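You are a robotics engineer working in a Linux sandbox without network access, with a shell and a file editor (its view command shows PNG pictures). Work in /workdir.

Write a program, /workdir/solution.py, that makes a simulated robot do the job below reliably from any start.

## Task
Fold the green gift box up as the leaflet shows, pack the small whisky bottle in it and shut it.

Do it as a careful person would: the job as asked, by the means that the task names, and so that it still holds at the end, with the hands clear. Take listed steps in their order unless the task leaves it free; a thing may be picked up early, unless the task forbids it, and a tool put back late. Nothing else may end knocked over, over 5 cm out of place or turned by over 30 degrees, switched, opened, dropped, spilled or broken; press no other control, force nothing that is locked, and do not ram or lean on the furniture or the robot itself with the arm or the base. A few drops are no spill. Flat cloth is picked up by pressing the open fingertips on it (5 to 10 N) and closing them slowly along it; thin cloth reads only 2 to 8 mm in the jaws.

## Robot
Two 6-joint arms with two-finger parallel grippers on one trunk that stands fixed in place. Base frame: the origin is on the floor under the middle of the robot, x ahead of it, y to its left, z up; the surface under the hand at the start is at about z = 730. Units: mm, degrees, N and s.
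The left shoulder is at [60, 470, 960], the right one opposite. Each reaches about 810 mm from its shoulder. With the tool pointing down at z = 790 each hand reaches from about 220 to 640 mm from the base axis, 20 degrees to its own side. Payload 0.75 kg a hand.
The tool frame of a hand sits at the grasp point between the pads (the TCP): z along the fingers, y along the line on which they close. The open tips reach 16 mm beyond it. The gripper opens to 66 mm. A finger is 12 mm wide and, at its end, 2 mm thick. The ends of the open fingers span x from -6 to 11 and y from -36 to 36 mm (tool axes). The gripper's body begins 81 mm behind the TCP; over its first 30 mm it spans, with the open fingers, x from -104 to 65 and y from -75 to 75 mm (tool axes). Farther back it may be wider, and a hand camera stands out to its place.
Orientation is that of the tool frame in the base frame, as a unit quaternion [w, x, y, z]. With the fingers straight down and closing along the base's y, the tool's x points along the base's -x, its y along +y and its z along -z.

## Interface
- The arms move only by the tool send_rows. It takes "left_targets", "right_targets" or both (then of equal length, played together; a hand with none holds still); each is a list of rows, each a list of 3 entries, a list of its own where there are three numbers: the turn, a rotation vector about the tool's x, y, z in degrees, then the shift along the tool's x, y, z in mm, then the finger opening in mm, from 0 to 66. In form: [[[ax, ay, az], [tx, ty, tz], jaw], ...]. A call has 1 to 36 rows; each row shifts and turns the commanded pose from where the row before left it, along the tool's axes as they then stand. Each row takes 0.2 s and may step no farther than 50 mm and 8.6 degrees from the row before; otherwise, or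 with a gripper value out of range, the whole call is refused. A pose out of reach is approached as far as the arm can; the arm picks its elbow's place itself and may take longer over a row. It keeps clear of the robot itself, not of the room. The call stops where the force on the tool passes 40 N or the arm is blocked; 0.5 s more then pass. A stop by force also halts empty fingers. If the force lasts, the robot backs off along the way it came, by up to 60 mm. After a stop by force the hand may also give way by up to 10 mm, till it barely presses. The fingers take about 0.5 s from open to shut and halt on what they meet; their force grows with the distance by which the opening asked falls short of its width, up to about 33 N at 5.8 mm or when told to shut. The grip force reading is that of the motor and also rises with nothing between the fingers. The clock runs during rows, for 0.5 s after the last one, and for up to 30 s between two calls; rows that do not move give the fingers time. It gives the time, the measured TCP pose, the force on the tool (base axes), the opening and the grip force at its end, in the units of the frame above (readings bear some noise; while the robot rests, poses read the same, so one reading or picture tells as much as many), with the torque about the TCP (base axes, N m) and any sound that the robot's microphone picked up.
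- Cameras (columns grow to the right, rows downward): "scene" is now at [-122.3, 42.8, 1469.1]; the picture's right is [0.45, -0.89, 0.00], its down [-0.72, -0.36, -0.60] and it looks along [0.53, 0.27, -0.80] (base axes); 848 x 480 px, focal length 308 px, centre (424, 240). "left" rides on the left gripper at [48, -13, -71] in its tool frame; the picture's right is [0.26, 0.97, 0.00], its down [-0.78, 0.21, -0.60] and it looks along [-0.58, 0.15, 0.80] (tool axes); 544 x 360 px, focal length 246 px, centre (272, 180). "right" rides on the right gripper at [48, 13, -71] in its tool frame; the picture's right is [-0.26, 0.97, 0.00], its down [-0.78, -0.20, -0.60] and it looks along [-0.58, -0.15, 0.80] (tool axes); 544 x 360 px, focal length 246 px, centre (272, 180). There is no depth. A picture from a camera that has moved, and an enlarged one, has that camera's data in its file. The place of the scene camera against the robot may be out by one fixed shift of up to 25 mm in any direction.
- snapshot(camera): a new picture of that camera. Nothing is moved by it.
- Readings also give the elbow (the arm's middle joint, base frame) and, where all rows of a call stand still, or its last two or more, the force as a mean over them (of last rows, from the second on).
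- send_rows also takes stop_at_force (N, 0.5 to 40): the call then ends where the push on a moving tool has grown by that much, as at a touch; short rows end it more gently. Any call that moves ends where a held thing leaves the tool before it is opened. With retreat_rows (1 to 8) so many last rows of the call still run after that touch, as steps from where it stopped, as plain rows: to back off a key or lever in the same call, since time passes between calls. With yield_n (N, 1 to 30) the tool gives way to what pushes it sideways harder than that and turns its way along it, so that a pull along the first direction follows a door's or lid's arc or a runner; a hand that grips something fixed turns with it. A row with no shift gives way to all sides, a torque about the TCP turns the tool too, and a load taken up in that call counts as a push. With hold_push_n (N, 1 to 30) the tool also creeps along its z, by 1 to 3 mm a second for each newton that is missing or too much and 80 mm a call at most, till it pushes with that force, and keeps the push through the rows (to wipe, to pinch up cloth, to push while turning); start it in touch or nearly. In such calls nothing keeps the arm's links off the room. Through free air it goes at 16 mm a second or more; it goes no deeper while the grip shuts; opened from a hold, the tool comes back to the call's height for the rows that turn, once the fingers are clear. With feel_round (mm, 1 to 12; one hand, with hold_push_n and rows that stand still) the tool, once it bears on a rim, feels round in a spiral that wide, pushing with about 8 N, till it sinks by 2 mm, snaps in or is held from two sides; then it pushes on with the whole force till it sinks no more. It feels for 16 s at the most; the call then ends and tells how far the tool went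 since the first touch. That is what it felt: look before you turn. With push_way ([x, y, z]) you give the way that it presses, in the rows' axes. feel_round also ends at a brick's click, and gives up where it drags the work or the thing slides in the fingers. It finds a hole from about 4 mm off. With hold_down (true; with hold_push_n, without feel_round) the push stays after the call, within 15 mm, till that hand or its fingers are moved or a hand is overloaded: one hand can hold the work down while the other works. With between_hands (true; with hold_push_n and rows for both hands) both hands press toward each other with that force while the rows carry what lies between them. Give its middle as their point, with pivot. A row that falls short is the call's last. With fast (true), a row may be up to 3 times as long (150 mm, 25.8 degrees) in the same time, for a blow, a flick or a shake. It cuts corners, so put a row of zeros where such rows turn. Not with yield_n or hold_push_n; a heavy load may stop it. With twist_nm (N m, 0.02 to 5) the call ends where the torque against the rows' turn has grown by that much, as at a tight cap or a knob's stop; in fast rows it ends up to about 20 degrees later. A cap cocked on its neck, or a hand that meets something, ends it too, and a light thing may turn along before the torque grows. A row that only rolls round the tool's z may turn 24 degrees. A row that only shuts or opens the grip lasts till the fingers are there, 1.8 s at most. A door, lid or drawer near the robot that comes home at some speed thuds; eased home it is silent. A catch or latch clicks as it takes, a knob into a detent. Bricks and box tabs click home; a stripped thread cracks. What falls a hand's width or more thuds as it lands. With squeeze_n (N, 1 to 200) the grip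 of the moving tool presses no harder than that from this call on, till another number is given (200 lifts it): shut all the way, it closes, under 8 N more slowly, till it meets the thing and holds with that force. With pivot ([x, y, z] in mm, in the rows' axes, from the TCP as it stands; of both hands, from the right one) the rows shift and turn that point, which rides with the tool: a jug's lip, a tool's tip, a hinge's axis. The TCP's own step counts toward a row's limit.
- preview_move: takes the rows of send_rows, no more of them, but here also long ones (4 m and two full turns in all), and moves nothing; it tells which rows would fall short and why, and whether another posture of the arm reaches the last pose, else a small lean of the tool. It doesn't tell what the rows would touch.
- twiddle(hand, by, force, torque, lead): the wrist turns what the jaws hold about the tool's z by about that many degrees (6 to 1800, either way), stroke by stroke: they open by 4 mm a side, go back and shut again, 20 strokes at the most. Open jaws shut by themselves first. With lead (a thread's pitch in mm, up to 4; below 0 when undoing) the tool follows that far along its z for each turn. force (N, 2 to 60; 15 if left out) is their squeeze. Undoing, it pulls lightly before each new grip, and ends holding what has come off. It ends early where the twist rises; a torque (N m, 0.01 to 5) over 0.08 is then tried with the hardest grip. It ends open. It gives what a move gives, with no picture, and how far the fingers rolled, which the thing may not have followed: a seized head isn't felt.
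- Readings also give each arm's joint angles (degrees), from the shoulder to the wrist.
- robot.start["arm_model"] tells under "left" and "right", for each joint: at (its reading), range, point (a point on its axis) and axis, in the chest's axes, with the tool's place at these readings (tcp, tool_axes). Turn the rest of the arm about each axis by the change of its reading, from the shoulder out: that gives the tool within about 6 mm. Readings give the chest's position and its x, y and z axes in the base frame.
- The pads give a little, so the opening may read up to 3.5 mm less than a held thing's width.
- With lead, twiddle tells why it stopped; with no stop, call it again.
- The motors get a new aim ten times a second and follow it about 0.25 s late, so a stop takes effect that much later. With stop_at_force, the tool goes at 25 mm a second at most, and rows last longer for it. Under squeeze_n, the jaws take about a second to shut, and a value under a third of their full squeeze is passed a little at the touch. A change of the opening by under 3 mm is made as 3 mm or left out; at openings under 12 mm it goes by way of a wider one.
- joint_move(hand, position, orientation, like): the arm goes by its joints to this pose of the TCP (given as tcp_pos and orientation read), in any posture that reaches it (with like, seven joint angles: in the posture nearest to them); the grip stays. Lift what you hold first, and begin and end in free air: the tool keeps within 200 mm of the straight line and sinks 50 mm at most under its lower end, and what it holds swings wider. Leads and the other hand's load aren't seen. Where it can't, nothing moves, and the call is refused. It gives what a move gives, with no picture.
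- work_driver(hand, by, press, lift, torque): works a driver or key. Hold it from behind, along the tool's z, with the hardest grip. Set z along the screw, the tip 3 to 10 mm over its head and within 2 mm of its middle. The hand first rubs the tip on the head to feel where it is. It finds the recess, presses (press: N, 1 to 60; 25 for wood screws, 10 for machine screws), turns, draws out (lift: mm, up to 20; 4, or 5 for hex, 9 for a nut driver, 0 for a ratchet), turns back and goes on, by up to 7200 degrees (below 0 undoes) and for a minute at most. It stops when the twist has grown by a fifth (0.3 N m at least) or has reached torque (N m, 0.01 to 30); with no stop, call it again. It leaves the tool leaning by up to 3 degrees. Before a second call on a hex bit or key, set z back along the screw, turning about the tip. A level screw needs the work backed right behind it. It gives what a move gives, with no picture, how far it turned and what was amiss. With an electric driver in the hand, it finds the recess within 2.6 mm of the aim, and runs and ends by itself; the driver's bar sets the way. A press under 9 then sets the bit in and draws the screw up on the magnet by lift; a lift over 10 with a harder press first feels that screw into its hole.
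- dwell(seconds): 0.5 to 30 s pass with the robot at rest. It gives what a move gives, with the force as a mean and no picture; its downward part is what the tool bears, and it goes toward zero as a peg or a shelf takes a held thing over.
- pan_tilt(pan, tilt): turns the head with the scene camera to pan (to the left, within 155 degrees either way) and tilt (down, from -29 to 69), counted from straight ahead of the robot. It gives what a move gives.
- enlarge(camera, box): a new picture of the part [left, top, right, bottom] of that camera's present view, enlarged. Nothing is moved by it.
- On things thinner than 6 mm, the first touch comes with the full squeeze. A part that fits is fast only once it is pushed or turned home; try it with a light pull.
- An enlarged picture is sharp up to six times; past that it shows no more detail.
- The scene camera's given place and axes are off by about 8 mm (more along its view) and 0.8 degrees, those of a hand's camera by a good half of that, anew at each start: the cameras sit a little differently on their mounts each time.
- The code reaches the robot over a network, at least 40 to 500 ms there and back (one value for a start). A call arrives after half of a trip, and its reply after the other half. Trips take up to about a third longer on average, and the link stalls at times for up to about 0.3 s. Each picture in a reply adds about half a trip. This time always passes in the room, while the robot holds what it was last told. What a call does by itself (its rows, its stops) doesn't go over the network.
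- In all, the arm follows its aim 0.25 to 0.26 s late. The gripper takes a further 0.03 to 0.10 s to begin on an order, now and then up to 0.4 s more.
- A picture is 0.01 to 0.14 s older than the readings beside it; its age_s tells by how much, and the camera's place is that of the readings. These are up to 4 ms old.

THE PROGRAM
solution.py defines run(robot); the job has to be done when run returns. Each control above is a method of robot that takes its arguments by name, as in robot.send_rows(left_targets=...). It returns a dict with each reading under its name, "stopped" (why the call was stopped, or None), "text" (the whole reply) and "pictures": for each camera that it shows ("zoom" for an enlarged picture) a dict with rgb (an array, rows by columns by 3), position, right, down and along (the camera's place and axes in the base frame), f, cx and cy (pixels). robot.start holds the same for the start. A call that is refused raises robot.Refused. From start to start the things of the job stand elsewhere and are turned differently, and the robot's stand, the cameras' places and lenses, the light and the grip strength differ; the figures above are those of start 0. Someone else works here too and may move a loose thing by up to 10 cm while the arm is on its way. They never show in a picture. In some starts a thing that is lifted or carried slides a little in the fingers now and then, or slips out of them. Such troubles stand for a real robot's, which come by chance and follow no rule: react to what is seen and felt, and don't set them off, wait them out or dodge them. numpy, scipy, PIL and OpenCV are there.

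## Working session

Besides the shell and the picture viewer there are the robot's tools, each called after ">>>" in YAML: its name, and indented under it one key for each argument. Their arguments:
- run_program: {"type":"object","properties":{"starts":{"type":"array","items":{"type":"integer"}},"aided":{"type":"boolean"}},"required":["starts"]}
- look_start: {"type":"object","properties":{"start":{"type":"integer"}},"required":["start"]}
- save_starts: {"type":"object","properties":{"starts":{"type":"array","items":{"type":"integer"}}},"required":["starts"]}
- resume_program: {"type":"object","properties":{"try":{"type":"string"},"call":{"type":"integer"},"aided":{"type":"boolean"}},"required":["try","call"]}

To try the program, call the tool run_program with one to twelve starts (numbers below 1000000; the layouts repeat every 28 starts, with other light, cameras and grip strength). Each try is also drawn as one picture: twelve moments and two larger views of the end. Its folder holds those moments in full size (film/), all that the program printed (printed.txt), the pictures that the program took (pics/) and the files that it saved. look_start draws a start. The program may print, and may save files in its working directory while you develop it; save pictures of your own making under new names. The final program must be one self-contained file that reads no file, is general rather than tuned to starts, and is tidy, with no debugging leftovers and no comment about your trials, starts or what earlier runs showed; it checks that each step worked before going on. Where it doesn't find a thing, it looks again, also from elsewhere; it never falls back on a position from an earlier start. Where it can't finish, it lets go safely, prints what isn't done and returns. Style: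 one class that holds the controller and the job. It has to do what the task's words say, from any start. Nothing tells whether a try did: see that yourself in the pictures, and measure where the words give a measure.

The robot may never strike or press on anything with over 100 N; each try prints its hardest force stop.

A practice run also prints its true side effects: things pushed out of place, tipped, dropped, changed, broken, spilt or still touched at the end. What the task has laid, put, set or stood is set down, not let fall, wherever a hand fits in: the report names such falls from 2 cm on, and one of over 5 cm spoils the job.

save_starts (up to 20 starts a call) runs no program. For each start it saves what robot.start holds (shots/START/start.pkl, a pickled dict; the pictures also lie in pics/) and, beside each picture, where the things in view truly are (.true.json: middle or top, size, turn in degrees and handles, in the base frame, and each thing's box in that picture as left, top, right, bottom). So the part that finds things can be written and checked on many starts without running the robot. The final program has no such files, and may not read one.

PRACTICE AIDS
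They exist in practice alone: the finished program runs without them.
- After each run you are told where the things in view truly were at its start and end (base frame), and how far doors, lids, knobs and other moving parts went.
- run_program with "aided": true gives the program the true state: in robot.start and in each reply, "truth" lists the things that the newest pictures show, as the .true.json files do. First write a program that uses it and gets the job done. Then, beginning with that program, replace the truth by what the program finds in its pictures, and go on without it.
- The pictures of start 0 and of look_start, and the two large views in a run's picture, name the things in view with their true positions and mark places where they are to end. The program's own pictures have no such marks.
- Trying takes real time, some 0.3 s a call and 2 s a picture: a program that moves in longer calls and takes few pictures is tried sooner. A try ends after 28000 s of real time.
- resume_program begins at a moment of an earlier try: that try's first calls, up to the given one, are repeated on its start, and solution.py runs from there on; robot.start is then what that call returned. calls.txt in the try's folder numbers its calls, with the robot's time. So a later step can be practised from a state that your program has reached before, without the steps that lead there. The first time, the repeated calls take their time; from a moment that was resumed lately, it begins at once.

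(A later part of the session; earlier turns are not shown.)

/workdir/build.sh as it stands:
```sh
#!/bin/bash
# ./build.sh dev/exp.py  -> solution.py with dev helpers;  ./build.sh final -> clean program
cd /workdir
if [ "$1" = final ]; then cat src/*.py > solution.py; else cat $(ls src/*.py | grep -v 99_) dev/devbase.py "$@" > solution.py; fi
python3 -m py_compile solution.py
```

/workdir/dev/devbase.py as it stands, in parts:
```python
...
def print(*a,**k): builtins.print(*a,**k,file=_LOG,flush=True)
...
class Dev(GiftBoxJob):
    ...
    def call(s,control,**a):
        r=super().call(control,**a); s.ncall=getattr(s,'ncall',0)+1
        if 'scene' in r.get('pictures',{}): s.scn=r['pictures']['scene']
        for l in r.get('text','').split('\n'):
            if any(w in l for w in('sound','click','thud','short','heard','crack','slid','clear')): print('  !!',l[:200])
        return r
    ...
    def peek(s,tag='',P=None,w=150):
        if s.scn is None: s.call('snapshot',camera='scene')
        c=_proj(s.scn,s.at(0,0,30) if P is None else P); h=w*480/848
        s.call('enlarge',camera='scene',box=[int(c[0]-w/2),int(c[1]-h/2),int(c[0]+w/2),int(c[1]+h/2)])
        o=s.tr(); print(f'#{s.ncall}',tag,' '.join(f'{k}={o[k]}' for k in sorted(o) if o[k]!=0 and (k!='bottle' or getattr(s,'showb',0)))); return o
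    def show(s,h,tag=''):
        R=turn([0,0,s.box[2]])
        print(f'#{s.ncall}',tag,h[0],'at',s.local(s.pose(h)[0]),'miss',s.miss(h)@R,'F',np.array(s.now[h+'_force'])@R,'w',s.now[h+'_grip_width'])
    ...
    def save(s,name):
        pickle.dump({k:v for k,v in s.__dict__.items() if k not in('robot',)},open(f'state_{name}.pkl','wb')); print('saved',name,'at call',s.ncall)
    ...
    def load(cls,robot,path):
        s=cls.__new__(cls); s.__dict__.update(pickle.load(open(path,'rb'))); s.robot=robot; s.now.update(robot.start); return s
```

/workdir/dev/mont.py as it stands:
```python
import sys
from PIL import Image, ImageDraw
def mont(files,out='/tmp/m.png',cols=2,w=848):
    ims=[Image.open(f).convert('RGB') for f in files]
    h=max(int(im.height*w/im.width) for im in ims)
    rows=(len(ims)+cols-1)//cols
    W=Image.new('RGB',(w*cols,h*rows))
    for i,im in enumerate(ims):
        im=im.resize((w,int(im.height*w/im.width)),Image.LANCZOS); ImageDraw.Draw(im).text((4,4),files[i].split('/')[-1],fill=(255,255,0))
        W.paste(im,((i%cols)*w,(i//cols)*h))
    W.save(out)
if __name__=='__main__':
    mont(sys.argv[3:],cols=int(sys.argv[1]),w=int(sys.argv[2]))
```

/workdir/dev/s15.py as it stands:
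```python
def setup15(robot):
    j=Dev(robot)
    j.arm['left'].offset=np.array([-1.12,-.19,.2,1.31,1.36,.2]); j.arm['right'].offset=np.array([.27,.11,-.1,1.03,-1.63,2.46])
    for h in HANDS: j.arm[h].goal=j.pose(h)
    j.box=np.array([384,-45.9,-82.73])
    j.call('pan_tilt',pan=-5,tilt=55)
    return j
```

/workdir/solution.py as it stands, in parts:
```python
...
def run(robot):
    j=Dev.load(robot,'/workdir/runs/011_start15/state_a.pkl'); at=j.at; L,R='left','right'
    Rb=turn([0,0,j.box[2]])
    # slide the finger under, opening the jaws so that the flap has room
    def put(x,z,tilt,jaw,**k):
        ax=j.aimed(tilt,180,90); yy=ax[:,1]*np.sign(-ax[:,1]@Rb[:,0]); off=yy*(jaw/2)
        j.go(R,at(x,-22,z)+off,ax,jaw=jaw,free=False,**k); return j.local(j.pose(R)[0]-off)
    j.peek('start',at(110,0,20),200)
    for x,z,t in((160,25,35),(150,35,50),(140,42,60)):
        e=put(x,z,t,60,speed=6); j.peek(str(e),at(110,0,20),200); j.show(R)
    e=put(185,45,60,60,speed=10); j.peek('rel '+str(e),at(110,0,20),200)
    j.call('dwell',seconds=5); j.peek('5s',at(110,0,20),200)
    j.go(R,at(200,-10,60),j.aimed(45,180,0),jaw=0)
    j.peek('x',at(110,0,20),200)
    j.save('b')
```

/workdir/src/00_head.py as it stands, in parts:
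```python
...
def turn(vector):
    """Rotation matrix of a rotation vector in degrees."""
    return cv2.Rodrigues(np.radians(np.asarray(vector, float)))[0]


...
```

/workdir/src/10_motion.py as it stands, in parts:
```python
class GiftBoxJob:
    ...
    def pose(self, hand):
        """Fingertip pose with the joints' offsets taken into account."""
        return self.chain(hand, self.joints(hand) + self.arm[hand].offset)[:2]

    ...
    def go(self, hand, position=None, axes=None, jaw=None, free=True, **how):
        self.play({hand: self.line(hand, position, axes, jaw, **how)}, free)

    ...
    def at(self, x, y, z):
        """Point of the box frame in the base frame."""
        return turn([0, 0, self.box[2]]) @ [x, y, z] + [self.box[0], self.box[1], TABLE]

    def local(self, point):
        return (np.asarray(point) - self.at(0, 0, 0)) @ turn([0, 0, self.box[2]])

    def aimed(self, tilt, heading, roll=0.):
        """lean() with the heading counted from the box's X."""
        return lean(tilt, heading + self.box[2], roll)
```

>>> resume_program:
  try: "011_start15"
  call: 64
  aided: true

```text
start 15: the program ran to its end; ended at 87 s after 13 calls; force stops 0; side effects: gift box is still touched; picture: runs/012_start15/film.png
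truly, at the start (base frame, mm): green gift box middle [382.0, -50.0, 731.0], turned -83.0 degrees; small whisky bottle middle [469.0, 257.0, 796.0], turned 32.0 degrees; green gift box inside top [386.0, -50.0, 732.0], turned -83.0 degrees; green gift box front wall middle [311.0, -58.0, 731.0], turned to 0.0 degrees (shut 90.0, open 0.0); green gift box right front ear middle [324.0, -158.0, 731.0], turned to -0.0 degrees (shut 90.0, open 0.0); green gift box right outer wall middle [394.0, -152.0, 731.0], turned to -0.0 degrees (shut 90.0, open 0.0); green gift box right wall top middle [397.0, -175.0, 731.0], turned to 0.0 degrees (shut 90.0, open 0.0); green gift box left inner wall middle [366.0, 97.0, 731.0], turned to 0.0 degrees (shut 90.0, open 0.0); green gift box right inner wall middle [399.0, -197.0, 731.0], turned to 0.0 degrees (shut 90.0, open 0.0); green gift box back wall middle [454.0, -42.0, 731.0], turned to -0.0 degrees (shut 90.0, open 0.0); green gift box left wall top middle [368.0, 74.0, 731.0], turned to 0.0 degrees (shut 90.0, open 0.0); green gift box left front ear middle [301.0, 41.0, 731.0], turned to -0.0 degrees (shut 90.0, open 0.0); green gift box right back ear middle [464.0, -142.0, 731.0], turned to 0.0 degrees (shut 90.0, open 0.0); green gift box left outer wall middle [371.0, 51.0, 731.0], turned to -0.0 degrees (shut 90.0, open 0.0); end post middle [496.0, 405.0, 753.0], turned 90.0 degrees; green gift box left back ear middle [441.0, 57.0, 731.0], turned to 0.0 degrees (shut 90.0, open 0.0)
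truly, at the end (base frame, mm): green gift box middle [383.0, -51.0, 731.0], turned -84.0 degrees; small whisky bottle middle [469.0, 257.0, 796.0], turned 32.0 degrees; green gift box inside top [387.0, -50.0, 732.0], turned -84.0 degrees; green gift box left outer wall middle [371.0, 51.0, 731.0], turned to 0.0 degrees (shut 90.0, open 0.0); green gift box left wall top middle [369.0, 74.0, 731.0], turned to -0.0 degrees (shut 90.0, open 0.0); green gift box front wall middle [312.0, -59.0, 731.0], turned to 0.0 degrees (shut 90.0, open 0.0); green gift box back wall middle [454.0, -43.0, 731.0], turned to 0.0 degrees (shut 90.0, open 0.0); green gift box left front ear middle [302.0, 41.0, 731.0], turned to 0.0 degrees (shut 90.0, open 0.0); green gift box left back ear middle [442.0, 56.0, 731.0], turned to 0.0 degrees (shut 90.0, open 0.0); green gift box right inner wall middle [399.0, -198.0, 732.0], turned to 0.7 degrees (shut 90.0, open 0.0); green gift box left inner wall middle [366.0, 96.0, 731.0], turned to -0.0 degrees (shut 90.0, open 0.0); green gift box right wall top middle [397.0, -175.0, 731.0], turned to 0.6 degrees (shut 90.0, open 0.0); green gift box right outer wall middle [394.0, -152.0, 731.0], turned to -0.0 degrees (shut 90.0, open 0.0); green gift box right front ear middle [324.0, -158.0, 731.0], turned to 0.0 degrees (shut 90.0, open 0.0); green gift box lid middle [525.0, -35.0, 731.0], turned to -0.0 degrees (shut 90.0, open 0.0); green gift box left lid wing middle [518.0, 52.0, 731.0], turned to 0.0 degrees (shut 90.0, open 0.0)
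truly, parts that move: green gift box front wall turns from 90 (shut) to 0 (open) degrees: 0 at the start, 0 to 0 on the way, 0 at the end; green gift box right front ear turns from 90 (shut) to 0 (open) degrees: -0 at the start, -0 to -0 on the way, 0 at the end; green gift box right outer wall turns from 90 (shut) to 0 (open) degrees: -0 at the start, -0 to 6.6 on the way, -0 at the end; green gift box right wall top turns from 90 (shut) to 0 (open) degrees: 0 at the start, 0 to 5.2 on the way, 0.6 at the end; green gift box left inner wall turns from 90 (shut) to 0 (open) degrees: 0 at the start, 0 to 0 on the way, -0 at the end; green gift box right inner wall turns from 90 (shut) to 0 (open) degrees: 0 at the start, 0 to 4.7 on the way, 0.7 at the end; green gift box back wall turns from 90 (shut) to 0 (open) degrees: -0 at the start, -0 to -0 on the way, 0 at the end; green gift box left wall top turns from 90 (shut) to 0 (open) degrees: 0 at the start, 0 to 0 on the way, -0 at the end
```

```bash
cd /workdir && ./ll
```

```text
#65 start box=(383.0, -51.0, 731.0, -84.0, 0) iR=4.7 oR=6.6 tR=5.2
#67 [160.5 -21.7 24.6] box=(383.0, -51.0, 731.0, -84.0, 0) iR=0.7 tR=0.6
#67 r at [135.9 -21.7 41.8] miss [ 0.5 0.3 -0.4] F [-1.3 0.4 2.8] w 60.2
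#69 [149.5 -23.3 33.6] box=(383.0, -51.0, 731.0, -84.0, 0) iR=0.7 tR=0.6
#69 r at [130.2 -23.3 56.5] miss [-0.5 -1.3 -1.4] F [-0.7 2. 2.2] w 60.2
#71 [139.1 -24.4 40. ] box=(383.0, -51.0, 731.0, -84.0, 0) iR=0.7 tR=0.6
#71 r at [124.1 -24.4 66. ] miss [-0.9 -2.4 -2. ] F [-0.2 0.5 2.3] w 60.2
#73 rel [183.1 -24.6 45. ] box=(383.0, -51.0, 731.0, -84.0, 0) iR=0.7 tR=0.6
#75 5s box=(383.0, -51.0, 731.0, -84.0, 0) iR=0.7 tR=0.6
#77 x box=(383.0, -51.0, 731.0, -84.0, 0) iR=0.7 tR=0.6
saved b at call 77
```

```bash
cd /workdir && cat > dev/e8.py <<'EOF'
def run(robot):
    j=Dev.load(robot,'/workdir/runs/011_start15/state_a.pkl'); at=j.at; L,R='left','right'
    Rb=turn([0,0,j.box[2]])
    def put(x,z,tilt,jaw,**k):
        ax=j.aimed(tilt,180,90); yy=ax[:,1]*np.sign(-ax[:,1]@Rb[:,0]); off=yy*(jaw/2)
        j.go(R,at(x,-22,z)+off,ax,jaw=jaw,free=False,**k); return j.local(j.pose(R)[0]-off)
    pk=lambda t:j.peek(t,at(110,0,20),200)
    for x,z,t in((162,15,22),(156,16,30),(145,20,45),(130,25,60),(120,30,60)):
        e=put(x,z,t,50,speed=3); pk(str(e)); j.show(R)
    e=put(185,30,60,60,speed=10); pk('rel '+str(e))
    j.call('dwell',seconds=5); pk('5s')
    j.go(R,at(200,-10,60),j.aimed(45,180,0),jaw=0)
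    pk('x')
    j.save('b')
EOF
./build.sh dev/s15.py dev/e8.py
```

```text
(no output)
```

>>> resume_program:
  try: "011_start15"
  call: 64
  aided: true

```text
start 15: the program ran to its end; ended at 92 s after 16 calls; force stops 0; side effects: gift box is still touched; picture: runs/013_start15/film.png
truly, at the start (base frame, mm): green gift box middle [382.0, -50.0, 731.0], turned -83.0 degrees; small whisky bottle middle [469.0, 257.0, 796.0], turned 32.0 degrees; green gift box inside top [386.0, -50.0, 732.0], turned -83.0 degrees; green gift box front wall middle [311.0, -58.0, 731.0], turned to 0.0 degrees (shut 90.0, open 0.0); green gift box right front ear middle [324.0, -158.0, 731.0], turned to -0.0 degrees (shut 90.0, open 0.0); green gift box right outer wall middle [394.0, -152.0, 731.0], turned to -0.0 degrees (shut 90.0, open 0.0); green gift box right wall top middle [397.0, -175.0, 731.0], turned to 0.0 degrees (shut 90.0, open 0.0); green gift box left inner wall middle [366.0, 97.0, 731.0], turned to 0.0 degrees (shut 90.0, open 0.0); green gift box right inner wall middle [399.0, -197.0, 731.0], turned to 0.0 degrees (shut 90.0, open 0.0); green gift box back wall middle [454.0, -42.0, 731.0], turned to -0.0 degrees (shut 90.0, open 0.0); green gift box left wall top middle [368.0, 74.0, 731.0], turned to 0.0 degrees (shut 90.0, open 0.0); green gift box left front ear middle [301.0, 41.0, 731.0], turned to -0.0 degrees (shut 90.0, open 0.0); green gift box right back ear middle [464.0, -142.0, 731.0], turned to 0.0 degrees (shut 90.0, open 0.0); green gift box left outer wall middle [371.0, 51.0, 731.0], turned to -0.0 degrees (shut 90.0, open 0.0); end post middle [496.0, 405.0, 753.0], turned 90.0 degrees; green gift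 box left back ear middle [441.0, 57.0, 731.0], turned to 0.0 degrees (shut 90.0, open 0.0)
truly, at the end (base frame, mm): green gift box middle [383.0, -51.0, 731.0], turned -84.0 degrees; small whisky bottle middle [469.0, 257.0, 796.0], turned 32.0 degrees; green gift box inside top [387.0, -50.0, 732.0], turned -84.0 degrees; green gift box left outer wall middle [371.0, 51.0, 731.0], turned to 0.0 degrees (shut 90.0, open 0.0); green gift box left wall top middle [369.0, 74.0, 731.0], turned to -0.0 degrees (shut 90.0, open 0.0); green gift box right inner wall middle [399.0, -195.0, 749.0], turned to 1.4 degrees (shut 90.0, open 0.0); green gift box front wall middle [312.0, -59.0, 731.0], turned to 0.0 degrees (shut 90.0, open 0.0); green gift box back wall middle [454.0, -43.0, 731.0], turned to 0.0 degrees (shut 90.0, open 0.0); green gift box left front ear middle [302.0, 41.0, 731.0], turned to 0.0 degrees (shut 90.0, open 0.0); green gift box left back ear middle [442.0, 56.0, 731.0], turned to 0.0 degrees (shut 90.0, open 0.0); green gift box right wall top middle [397.0, -174.0, 742.0], turned to 1.3 degrees (shut 90.0, open 0.0); green gift box left inner wall middle [366.0, 96.0, 731.0], turned to -0.0 degrees (shut 90.0, open 0.0); green gift box right outer wall middle [394.0, -151.0, 736.0], turned to 14.6 degrees (shut 90.0, open 0.0); green gift box right front ear middle [324.0, -158.0, 731.0], turned to 0.0 degrees (shut 90.0, open 0.0); green gift box lid middle [525.0, -35.0, 731.0], turned to -0.0 degrees (shut 90.0, open 0.0); green gift box left lid wing middle [518.0, 52.0, 731.0], turned to 0.0 degrees (shut 90.0, open 0.0)
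truly, parts that move: green gift box front wall turns from 90 (shut) to 0 (open) degrees: 0 at the start, 0 to 0 on the way, 0 at the end; green gift box right front ear turns from 90 (shut) to 0 (open) degrees: -0 at the start, -0 to -0 on the way, 0 at the end; green gift box right outer wall turns from 90 (shut) to 0 (open) degrees: -0 at the start, -0 to 36.1 on the way, 14.6 at the end; green gift box right wall top turns from 90 (shut) to 0 (open) degrees: 0 at the start, 0 to 9.1 on the way, 1.3 at the end; green gift box left inner wall turns from 90 (shut) to 0 (open) degrees: 0 at the start, 0 to 0 on the way, -0 at the end; green gift box right inner wall turns from 90 (shut) to 0 (open) degrees: 0 at the start, 0 to 8.4 on the way, 1.4 at the end; green gift box back wall turns from 90 (shut) to 0 (open) degrees: -0 at the start, -0 to -0 on the way, 0 at the end; green gift box left wall top turns from 90 (shut) to 0 (open) degrees: 0 at the start, 0 to 0 on the way, -0 at the end
```

```bash
cd /workdir && ./ll; rm -f /tmp/m.png; python3 dev/mont.py 3 560 $(ls -d runs/* | tail -1)/pics/*zoom.png
```

```text
#66 [166.4 -21.7 12.5] box=(383.0, -51.0, 731.0, -84.0, 0) iR=4.7 oR=4.7 tR=5.2
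#66 r at [143.2 -21.7 21.9] miss [ 4.4 0.3 -2.5] F [ 1.5 -1. 3.2] w 50.6
#68 [158.7 -20.9 14.5] box=(383.0, -51.0, 731.0, -84.0, 0) iR=6.7 oR=9.6 tR=7.3
#68 r at [137.1 -20.9 27. ] miss [ 2.7 1.1 -1.5] F [0.2 1.7 2.7] w 50.2
#70 [148.1 -22.5 17.3] box=(383.0, -51.0, 731.0, -84.0, 0) iR=8.4 oR=12 tR=9.1
#70 r at [130.4 -22.5 35. ] miss [ 3.1 -0.5 -2.7] F [2. 0.7 2.7] w 50.2
#72 [130.8 -24.6 21.8] box=(383.0, -51.0, 731.0, -84.0, 0) iR=3.6 oR=23 tR=5.2
#72 r at [118.3 -24.6 43.4] miss [ 0.8 -2.6 -3.2] F [ 2.4 -4.8 4.2] w 50.2
#74 [122.1 -23.3 29.3] box=(383.0, -51.0, 731.0, -84.0, 0) iR=2.2 oR=36 tR=3.8
#74 r at [109.6 -23.3 50.9] miss [ 2.1 -1.3 -0.7] F [ 2. -0.1 -3.8] w 50.2
#76 rel [180. -25.8 31.8] box=(383.0, -51.0, 731.0, -84.0, 0) iR=1.4 oR=15 tR=1.3
#78 5s box=(383.0, -51.0, 731.0, -84.0, 0) iR=1.4 oR=15 tR=1.3
#80 x box=(383.0, -51.0, 731.0, -84.0, 0) iR=1.4 oR=15 tR=1.3
saved b at call 80
```

View /tmp/m.png

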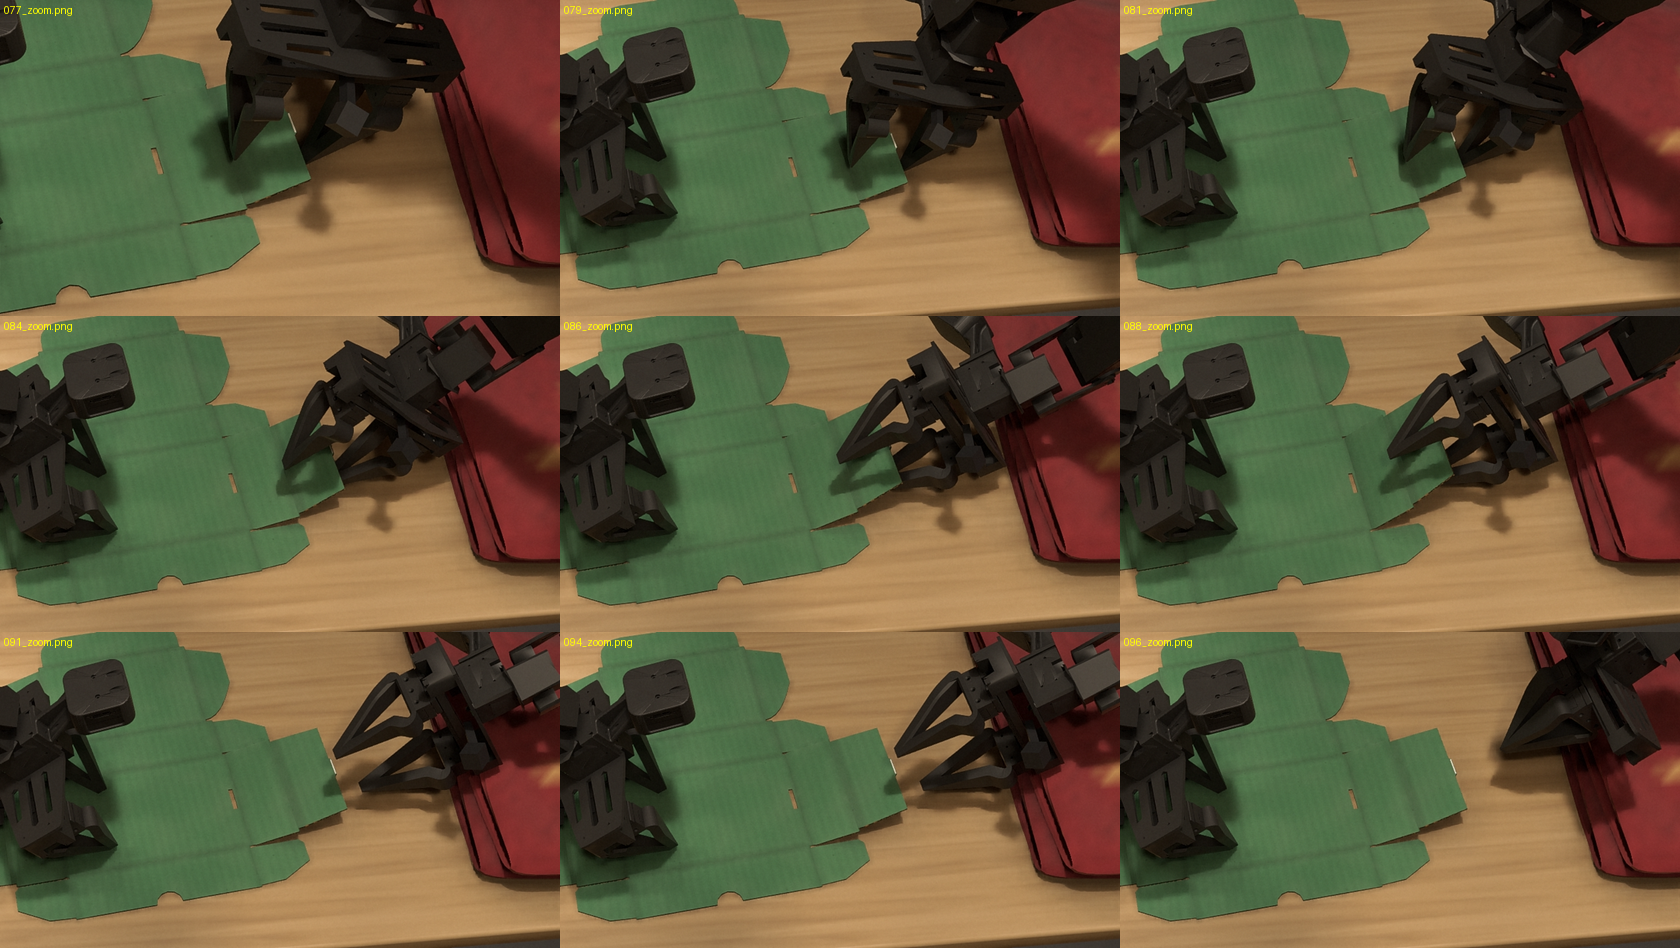

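```bash
cd /workdir && cat >> dev/devbase.py <<'EOF'
def quiet(j):
    j.call('pan_tilt',pan=-120,tilt=-20); j.call('snapshot',camera='scene')
EOF
cat > dev/e9.py <<'EOF'
def run(robot):
    j=Dev.load(robot,'/workdir/runs/013_start15/state_b.pkl'); at=j.at; L,R='left','right'
    pk=lambda t:j.peek(t,at(90,0,30),200)
    ax=j.aimed(65,180,0)
    j.go(R,at(185,0,22),ax,jaw=0)
    j.go(R,at(175,0,12),ax,jaw=0); pk('a')
    for th in(45,60,75,90,105,120,135):
        for t in range(40,th+1,10):
            a=np.radians(t); j.go(R,at(80.8+30*np.cos(a)+np.sin(a),0,30*np.sin(a)),speed=5,free=False)
        a=np.radians(th); j.go(R,at(80.8+30*np.cos(a)+np.sin(a),0,30*np.sin(a)),speed=5,free=False)
        pk(f'push {th}'); j.show(R)
        j.go(R,at(80.8+30*np.cos(a)+(70 if th<70 else 35),0,25),speed=8,free=False); pk('rel'); j.show(R)
    j.call('dwell',seconds=20); pk('20s')
    j.save('c'); quiet(j)
EOF
./build.sh dev/s15.py dev/e9.py
```

```text
(no output)
```

>>> resume_program:
  try: "013_start15"
  call: 80
  aided: true

```text
start 15: the program crashed; ended at 94 s after 1 calls; force stops 1, the hardest at 55 N; side effects: tee pile is still touched; gift box is still touched; picture: runs/014_start15/film.png
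truly, at the start (base frame, mm): green gift box middle [382.0, -50.0, 731.0], turned -83.0 degrees; small whisky bottle middle [469.0, 257.0, 796.0], turned 32.0 degrees; green gift box inside top [386.0, -50.0, 732.0], turned -83.0 degrees; green gift box front wall middle [311.0, -58.0, 731.0], turned to 0.0 degrees (shut 90.0, open 0.0); green gift box right front ear middle [324.0, -158.0, 731.0], turned to -0.0 degrees (shut 90.0, open 0.0); green gift box right outer wall middle [394.0, -152.0, 731.0], turned to -0.0 degrees (shut 90.0, open 0.0); green gift box right wall top middle [397.0, -175.0, 731.0], turned to 0.0 degrees (shut 90.0, open 0.0); green gift box left inner wall middle [366.0, 97.0, 731.0], turned to 0.0 degrees (shut 90.0, open 0.0); green gift box right inner wall middle [399.0, -197.0, 731.0], turned to 0.0 degrees (shut 90.0, open 0.0); green gift box back wall middle [454.0, -42.0, 731.0], turned to -0.0 degrees (shut 90.0, open 0.0); green gift box left wall top middle [368.0, 74.0, 731.0], turned to 0.0 degrees (shut 90.0, open 0.0); green gift box left front ear middle [301.0, 41.0, 731.0], turned to -0.0 degrees (shut 90.0, open 0.0); green gift box right back ear middle [464.0, -142.0, 731.0], turned to 0.0 degrees (shut 90.0, open 0.0); green gift box left outer wall middle [371.0, 51.0, 731.0], turned to -0.0 degrees (shut 90.0, open 0.0); end post middle [496.0, 405.0, 753.0], turned 90.0 degrees; green gift box left back ear middle [441.0, 57.0, 731.0], turned to 0.0 degrees (shut 90.0, open 0.0)
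truly, at the end (base frame, mm): green gift box middle [383.0, -51.0, 731.0], turned -84.0 degrees; small whisky bottle middle [469.0, 257.0, 796.0], turned 32.0 degrees; green gift box inside top [387.0, -50.0, 732.0], turned -84.0 degrees; green gift box left outer wall middle [372.0, 50.0, 731.0], turned to 0.0 degrees (shut 90.0, open 0.0); green gift box right inner wall middle [399.0, -196.0, 749.0], turned to 1.4 degrees (shut 90.0, open 0.0); green gift box left wall top middle [369.0, 74.0, 731.0], turned to -0.0 degrees (shut 90.0, open 0.0); green gift box front wall middle [312.0, -59.0, 731.0], turned to 0.0 degrees (shut 90.0, open 0.0); green gift box back wall middle [455.0, -43.0, 731.0], turned to 0.0 degrees (shut 90.0, open 0.0); green gift box right wall top middle [397.0, -174.0, 742.0], turned to 1.3 degrees (shut 90.0, open 0.0); green gift box left front ear middle [302.0, 41.0, 731.0], turned to 0.0 degrees (shut 90.0, open 0.0); green gift box left back ear middle [442.0, 56.0, 731.0], turned to 0.0 degrees (shut 90.0, open 0.0); green gift box left inner wall middle [366.0, 96.0, 731.0], turned to -0.0 degrees (shut 90.0, open 0.0); green gift box right outer wall middle [394.0, -152.0, 736.0], turned to 14.6 degrees (shut 90.0, open 0.0); green gift box right back ear middle [464.0, -142.0, 731.0], turned to 0.0 degrees (shut 90.0, open 0.0); green gift box right front ear middle [324.0, -158.0, 731.0], turned to 0.0 degrees (shut 90.0, open 0.0); green gift box lid middle [525.0, -35.0, 731.0], turned to -0.0 degrees (shut 90.0, open 0.0)
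truly, parts that move: green gift box front wall turns from 90 (shut) to 0 (open) degrees: 0 at the start, 0 to 0 on the way, 0 at the end; green gift box right front ear turns from 90 (shut) to 0 (open) degrees: -0 at the start, -0 to -0 on the way, 0 at the end; green gift box right outer wall turns from 90 (shut) to 0 (open) degrees: -0 at the start, -0 to 36.1 on the way, 14.6 at the end; green gift box right wall top turns from 90 (shut) to 0 (open) degrees: 0 at the start, 0 to 9.1 on the way, 1.3 at the end; green gift box left inner wall turns from 90 (shut) to 0 (open) degrees: 0 at the start, 0 to 0 on the way, -0 at the end; green gift box right inner wall turns from 90 (shut) to 0 (open) degrees: 0 at the start, 0 to 8.4 on the way, 1.4 at the end; green gift box back wall turns from 90 (shut) to 0 (open) degrees: -0 at the start, -0 to -0 on the way, 0 at the end; green gift box left wall top turns from 90 (shut) to 0 (open) degrees: 0 at the start, 0 to 0 on the way, -0 at the end
Traceback (most recent call last):
  File "solution.py", line 291, in run
    j.go(R,at(185,0,22),ax,jaw=0)
    ~~~~^^^^^^^^^^^^^^^^^^^^^^^^^
  File "solution.py", line 212, in go
    self.play({hand: self.line(hand, position, axes, jaw, **how)}, free)
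    ~~~~~~~~~^^^^^^^^^^^^^^^^^^^^^^^^^^^^^^^^^^^^^^^^^^^^^^^^^^^^^^^^^^^
  File "solution.py", line 178, in play
    raise Failed(reply["stopped"])
<run_path>.Failed: stopped in row 5 (right hand): the force on the tool passed its limit at 55 N (the readings are from after the stop); the commanded pose is now the measured one
```

```bash
cd /workdir && ./ll; rm -f /tmp/m.png; python3 dev/mont.py 4 420 $(ls $(ls -d runs/* | tail -1)/pics/*zoom.png | tail -16)
```

```text
(no output)
```

View /tmp/m.png

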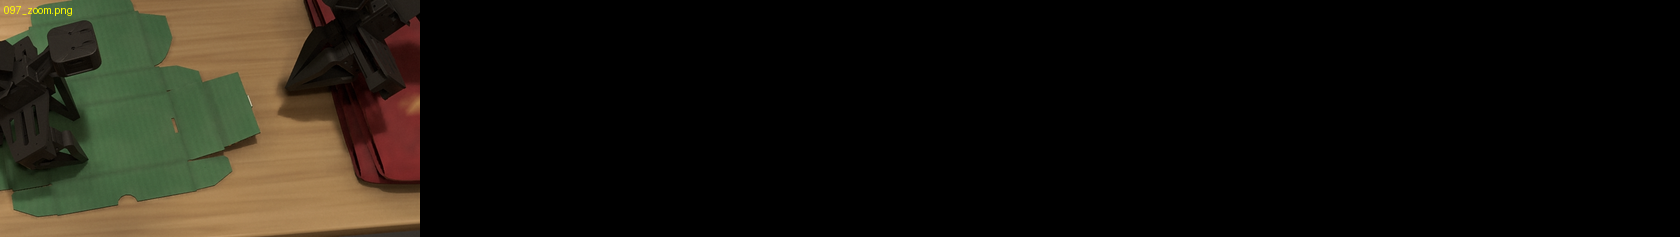

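```bash
cd /workdir && python3 - <<'EOF'
import json,glob
seen={}
for f in sorted(glob.glob('shots/*/pics/*.true.json')):
    for t in json.load(open(f))['things']:
        if 'gift' not in t['name'] and 'size' in t and 'centre' in t: seen.setdefault(t['name'],set()).add((tuple(t['centre']),tuple(t['size']),t['yaw'],tuple(t.get('foot_top_z',()))))
for k,v in seen.items():
    v=sorted(v); print(k,len(v),v[0],v[-1])
EOF
cat > dev/e9.py <<'EOF'
def run(robot):
    j=Dev.load(robot,'/workdir/runs/013_start15/state_b.pkl'); at=j.at; L,R='left','right'
    pk=lambda t:j.peek(t,at(90,0,30),200)
    j.go(R,at(180,0,22),j.aimed(45,180,0),jaw=0)
    j.go(R,at(172,0,12)); pk('a')
    j.go(R,at(150,0,14),speed=5,free=False); pk('b')
    j.go(R,at(130,0,20),j.aimed(55,180,0),speed=5,free=False); pk('c')
    j.go(R,at(110,0,22),j.aimed(62,180,0),speed=5,free=False); pk('c')
    for th in(45,60,75,90,105,120,135):
        for t in range(40,th+1,10):
            a=np.radians(t); j.go(R,at(80.8+30*np.cos(a)+np.sin(a),0,30*np.sin(a)),speed=5,free=False)
        a=np.radians(th); j.go(R,at(80.8+30*np.cos(a)+np.sin(a),0,30*np.sin(a)),speed=5,free=False)
        pk(f'push {th}'); j.show(R)
        j.go(R,at(80.8+30*np.cos(a)+(45 if th<70 else 35),0,25),speed=8,free=False); pk('rel'); j.show(R)
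    j.call('dwell',seconds=20); pk('20s')
    j.save('c'); quiet(j)
EOF
./build.sh dev/s15.py dev/e9.py
```

```text
small whisky bottle 28 ((355.0, 120.0, 796.0), (58.0, 29.0, 132.0), -29.0, (730.0, 862.0)) ((488.0, 171.0, 796.0), (58.0, 29.0, 132.0), 177.0, (730.0, 862.0))
folded red t-shirt 3 ((402.0, -514.0, 759.0), (286.0, 372.0, 20.0), -89.0, (750.0, 769.0)) ((469.0, -509.0, 739.0), (286.0, 372.0, 20.0), -91.0, (726.0, 752.0))
end post 9 ((446.0, 305.0, 753.0), (26.0, 46.0, 211.0), 90.0, (730.0, 776.0)) ((496.0, 535.0, 753.0), (26.0, 46.0, 211.0), 90.0, (730.0, 776.0))
brass finial 6 ((263.0, 330.0, 743.0), (26.0, 26.0, 26.0), 90.0, (730.0, 756.0)) ((363.0, 330.0, 743.0), (26.0, 26.0, 26.0), 90.0, (730.0, 756.0))
green stopper 2 ((313.0, 745.0, 764.0), (30.0, 30.0, 52.0), 90.0, (738.0, 790.0)) ((363.0, 745.0, 764.0), (30.0, 30.0, 52.0), 90.0, (738.0, 790.0))
brass peg 2 ((385.0, 562.0, 746.0), (15.0, 15.0, 88.0), 90.0, (739.0, 754.0)) ((385.0, 618.0, 746.0), (15.0, 15.0, 88.0), 90.0, (739.0, 754.0))
red stopper 1 ((363.0, 805.0, 764.0), (30.0, 30.0, 52.0), 90.0, (738.0, 790.0)) ((363.0, 805.0, 764.0), (30.0, 30.0, 52.0), 90.0, (738.0, 790.0))
red decanter 1 ((453.0, 840.0, 797.0), (58.0, 58.0, 135.0), 90.0, (730.0, 865.0)) ((453.0, 840.0, 797.0), (58.0, 58.0, 135.0), 90.0, (730.0, 865.0))
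tantalus plinth 1 ((538.0, 590.0, 747.0), (304.0, 95.0, 34.0), -90.0, (730.0, 764.0)) ((538.0, 590.0, 747.0), (304.0, 95.0, 34.0), -90.0, (730.0, 764.0))
blue stopper 1 ((363.0, 865.0, 764.0), (30.0, 30.0, 52.0), 90.0, (738.0, 790.0)) ((363.0, 865.0, 764.0), (30.0, 30.0, 52.0), 90.0, (738.0, 790.0))
```

>>> resume_program:
  try: "013_start15"
  call: 80
  aided: true

```text
start 15: the program ran to its end; ended at 214 s after 81 calls; force stops 0; side effects: gift box is still touched; picture: runs/015_start15/film.png
truly, at the start (base frame, mm): green gift box middle [382.0, -50.0, 731.0], turned -83.0 degrees; small whisky bottle middle [469.0, 257.0, 796.0], turned 32.0 degrees; green gift box inside top [386.0, -50.0, 732.0], turned -83.0 degrees; green gift box front wall middle [311.0, -58.0, 731.0], turned to 0.0 degrees (shut 90.0, open 0.0); green gift box right front ear middle [324.0, -158.0, 731.0], turned to -0.0 degrees (shut 90.0, open 0.0); green gift box right outer wall middle [394.0, -152.0, 731.0], turned to -0.0 degrees (shut 90.0, open 0.0); green gift box right wall top middle [397.0, -175.0, 731.0], turned to 0.0 degrees (shut 90.0, open 0.0); green gift box left inner wall middle [366.0, 97.0, 731.0], turned to 0.0 degrees (shut 90.0, open 0.0); green gift box right inner wall middle [399.0, -197.0, 731.0], turned to 0.0 degrees (shut 90.0, open 0.0); green gift box back wall middle [454.0, -42.0, 731.0], turned to -0.0 degrees (shut 90.0, open 0.0); green gift box left wall top middle [368.0, 74.0, 731.0], turned to 0.0 degrees (shut 90.0, open 0.0); green gift box left front ear middle [301.0, 41.0, 731.0], turned to -0.0 degrees (shut 90.0, open 0.0); green gift box right back ear middle [464.0, -142.0, 731.0], turned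 to 0.0 degrees (shut 90.0, open 0.0); green gift box left outer wall middle [371.0, 51.0, 731.0], turned to -0.0 degrees (shut 90.0, open 0.0); end post middle [496.0, 405.0, 753.0], turned 90.0 degrees; green gift box left back ear middle [441.0, 57.0, 731.0], turned to 0.0 degrees (shut 90.0, open 0.0)
truly, at the end (base frame, mm): green gift box middle [384.0, -50.0, 731.0], turned -83.0 degrees; green gift box inside top [388.0, -50.0, 732.0], turned -83.0 degrees; green gift box right wall top middle [395.0, -137.0, 775.0], turned to 1.3 degrees (shut 90.0, open 0.0); green gift box right outer wall middle [395.0, -134.0, 752.0], turned to 80.7 degrees (shut 90.0, open 0.0); green gift box right inner wall middle [396.0, -140.0, 797.0], turned to 1.8 degrees (shut 90.0, open 0.0); green gift box left outer wall middle [371.0, 51.0, 731.0], turned to 0.0 degrees (shut 90.0, open 0.0); green gift box right front ear middle [327.0, -158.0, 731.0], turned to 0.0 degrees (shut 90.0, open 0.0); green gift box right back ear middle [467.0, -140.0, 731.0], turned to 0.0 degrees (shut 90.0, open 0.0); green gift box front wall middle [313.0, -59.0, 731.0], turned to 0.0 degrees (shut 90.0, open 0.0); green gift box left wall top middle [368.0, 74.0, 731.0], turned to -0.0 degrees (shut 90.0, open 0.0); green gift box back wall middle [456.0, -41.0, 731.0], turned to 0.0 degrees (shut 90.0, open 0.0); green gift box left front ear middle [302.0, 40.0, 731.0], turned to 0.0 degrees (shut 90.0, open 0.0); green gift box left back ear middle [441.0, 58.0, 731.0], turned to 0.0 degrees (shut 90.0, open 0.0); green gift box left inner wall middle [365.0, 97.0, 731.0], turned to -0.0 degrees (shut 90.0, open 0.0); green gift box lid middle [526.0, -32.0, 731.0], turned to -0.0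 degrees (shut 90.0, open 0.0); green gift box left lid wing middle [517.0, 55.0, 731.0], turned to 0.0 degrees (shut 90.0, open 0.0)
truly, parts that move: green gift box front wall turns from 90 (shut) to 0 (open) degrees: 0 at the start, 0 to 0 on the way, 0 at the end; green gift box right front ear turns from 90 (shut) to 0 (open) degrees: -0 at the start, -0 to -0 on the way, 0 at the end; green gift box right outer wall turns from 90 (shut) to 0 (open) degrees: -0 at the start, -0 to 148 on the way, 80.7 at the end; green gift box right wall top turns from 90 (shut) to 0 (open) degrees: 0 at the start, 0 to 5.8 on the way, 1.3 at the end; green gift box left inner wall turns from 90 (shut) to 0 (open) degrees: 0 at the start, 0 to 0 on the way, -0 at the end; green gift box right inner wall turns from 90 (shut) to 0 (open) degrees: 0 at the start, 0 to 5.6 on the way, 1.8 at the end; green gift box back wall turns from 90 (shut) to 0 (open) degrees: -0 at the start, -0 to -0 on the way, 0 at the end; green gift box left wall top turns from 90 (shut) to 0 (open) degrees: 0 at the start, 0 to 0 on the way, -0 at the end
```

```bash
cd /workdir && ./ll; rm -f /tmp/m.png; python3 dev/mont.py 4 420 $(ls $(ls -d runs/* | tail -1)/pics/*zoom.png | tail -16)
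```

```text
#83 a box=(383.0, -51.0, 731.0, -84.0, 0) iR=1.4 oR=15 tR=1.3
#85 b box=(383.0, -50.0, 731.0, -83.0, 0) iR=1.5 oR=14 tR=1.6
#87 c box=(384.0, -50.0, 731.0, -83.0, 0) iR=5.5 oR=31 tR=5.8
#89 c box=(384.0, -50.0, 731.0, -83.0, 0) iR=3.5 oR=41 tR=4.3
#92 push 45 box=(384.0, -50.0, 731.0, -83.0, 0) iR=1.8 oR=47 tR=1.4
#92 r at [104.3 1.1 20.1] miss [ 1.6 1.1 -1.2] F [ 2.6 -1.1 -4. ] w 0.0
#94 rel box=(384.0, -50.0, 731.0, -83.0, 0) iR=2.7 oR=28 tR=2.6
#94 r at [144.2 -0.9 26. ] miss [-2.8 -0.9 1. ] F [-1.3 4.7 -5.6] w 0.0
#99 push 60 box=(384.0, -50.0, 731.0, -83.0, 0) iR=1.7 oR=63 tR=1.5
#99 r at [97.1 0.8 24.8] miss [ 0.4 0.8 -1.2] F [ 0.9 3.3 -5.1] w 0.0
#101 rel box=(384.0, -50.0, 731.0, -83.0, 0) iR=1.7 oR=32 tR=1.5
#101 r at [137.5 -0.2 25.6] miss [-3.3 -0.2 0.6] F [-0.8 3.6 -4.5] w 0.0
#107 push 75 box=(384.0, -50.0, 731.0, -83.0, 0) iR=1.8 oR=77 tR=1.4
#107 r at [90.2 -0.2 26.7] miss [ 0.7 -0.2 -2.3] F [ 3. -1.4 -4.3] w 0.0
#109 rel box=(384.0, -50.0, 731.0, -83.0, 0) iR=1.8 oR=40 tR=1.4
#109 r at [120. -1. 24.6] miss [-3.6 -1. -0.4] F [-1.1 1.4 0.9] w 0.0
#117 push 90 box=(384.0, -50.0, 731.0, -83.0, 0) iR=1.8 oR=92 tR=1.4
#117 r at [82.1 2.5 31. ] miss [0.3 2.5 1. ] F [ 0.1 2.2 -2.6] w 0.0
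#119 rel box=(384.0, -50.0, 731.0, -83.0, 0) iR=1.8 oR=48 tR=1.4
#119 r at [112.3 -0.4 24. ] miss [-3.5 -0.4 -1. ] F [-0.6 1.3 1.9] w 0.0
#128 push 105 box=(384.0, -50.0, 731.0, -83.0, 0) iR=1.8 oR=106 tR=1.4
#128 r at [74.4 1.8 28.5] miss [ 0.4 1.8 -0.5] F [ 2.4 -4.2 3.4] w 0.0
#130 rel box=(384.0, -50.0, 731.0, -83.0, 0) iR=1.8 oR=57 tR=1.4
#130 r at [105.3 -0.9 25.4] miss [-2.8 -0.9 0.4] F [-0.8 3.7 -4.5] w 0.0
#141 push 120 box=(384.0, -50.0, 731.0, -83.0, 0) iR=1.8 oR=123 tR=1.4
#141 r at [67.5 1.8 24.6] miss [ 0.8 1.8 -1.4] F [ 3.7 -4.9 5.1] w 0.0
#143 rel box=(384.0, -50.0, 731.0, -83.0, 0) iR=1.8 oR=67 tR=1.4
#143 r at [97.1 0.2 24.8] miss [-3.7 0.2 -0.2] F [-1.1 3.5 -4.7] w 0.0
#155 push 135 box=(384.0, -50.0, 731.0, -83.0, 0) iR=1.8 oR=148 tR=1.4
#155 r at [60.3 0.7 20.6] miss [-0. 0.7 -0.6] F [ 3. -4.9 5. ] w 0.0
#157 rel box=(384.0, -50.0, 731.0, -83.0, 0) iR=1.8 oR=81 tR=1.4
#157 r at [91. -0.1 24.1] miss [-3.6 -0.1 -0.9] F [-1.2 4.9 -5.2] w 0.0
#159 20s box=(384.0, -50.0, 731.0, -83.0, 0) iR=1.8 oR=81 tR=1.3
saved c at call 159
```

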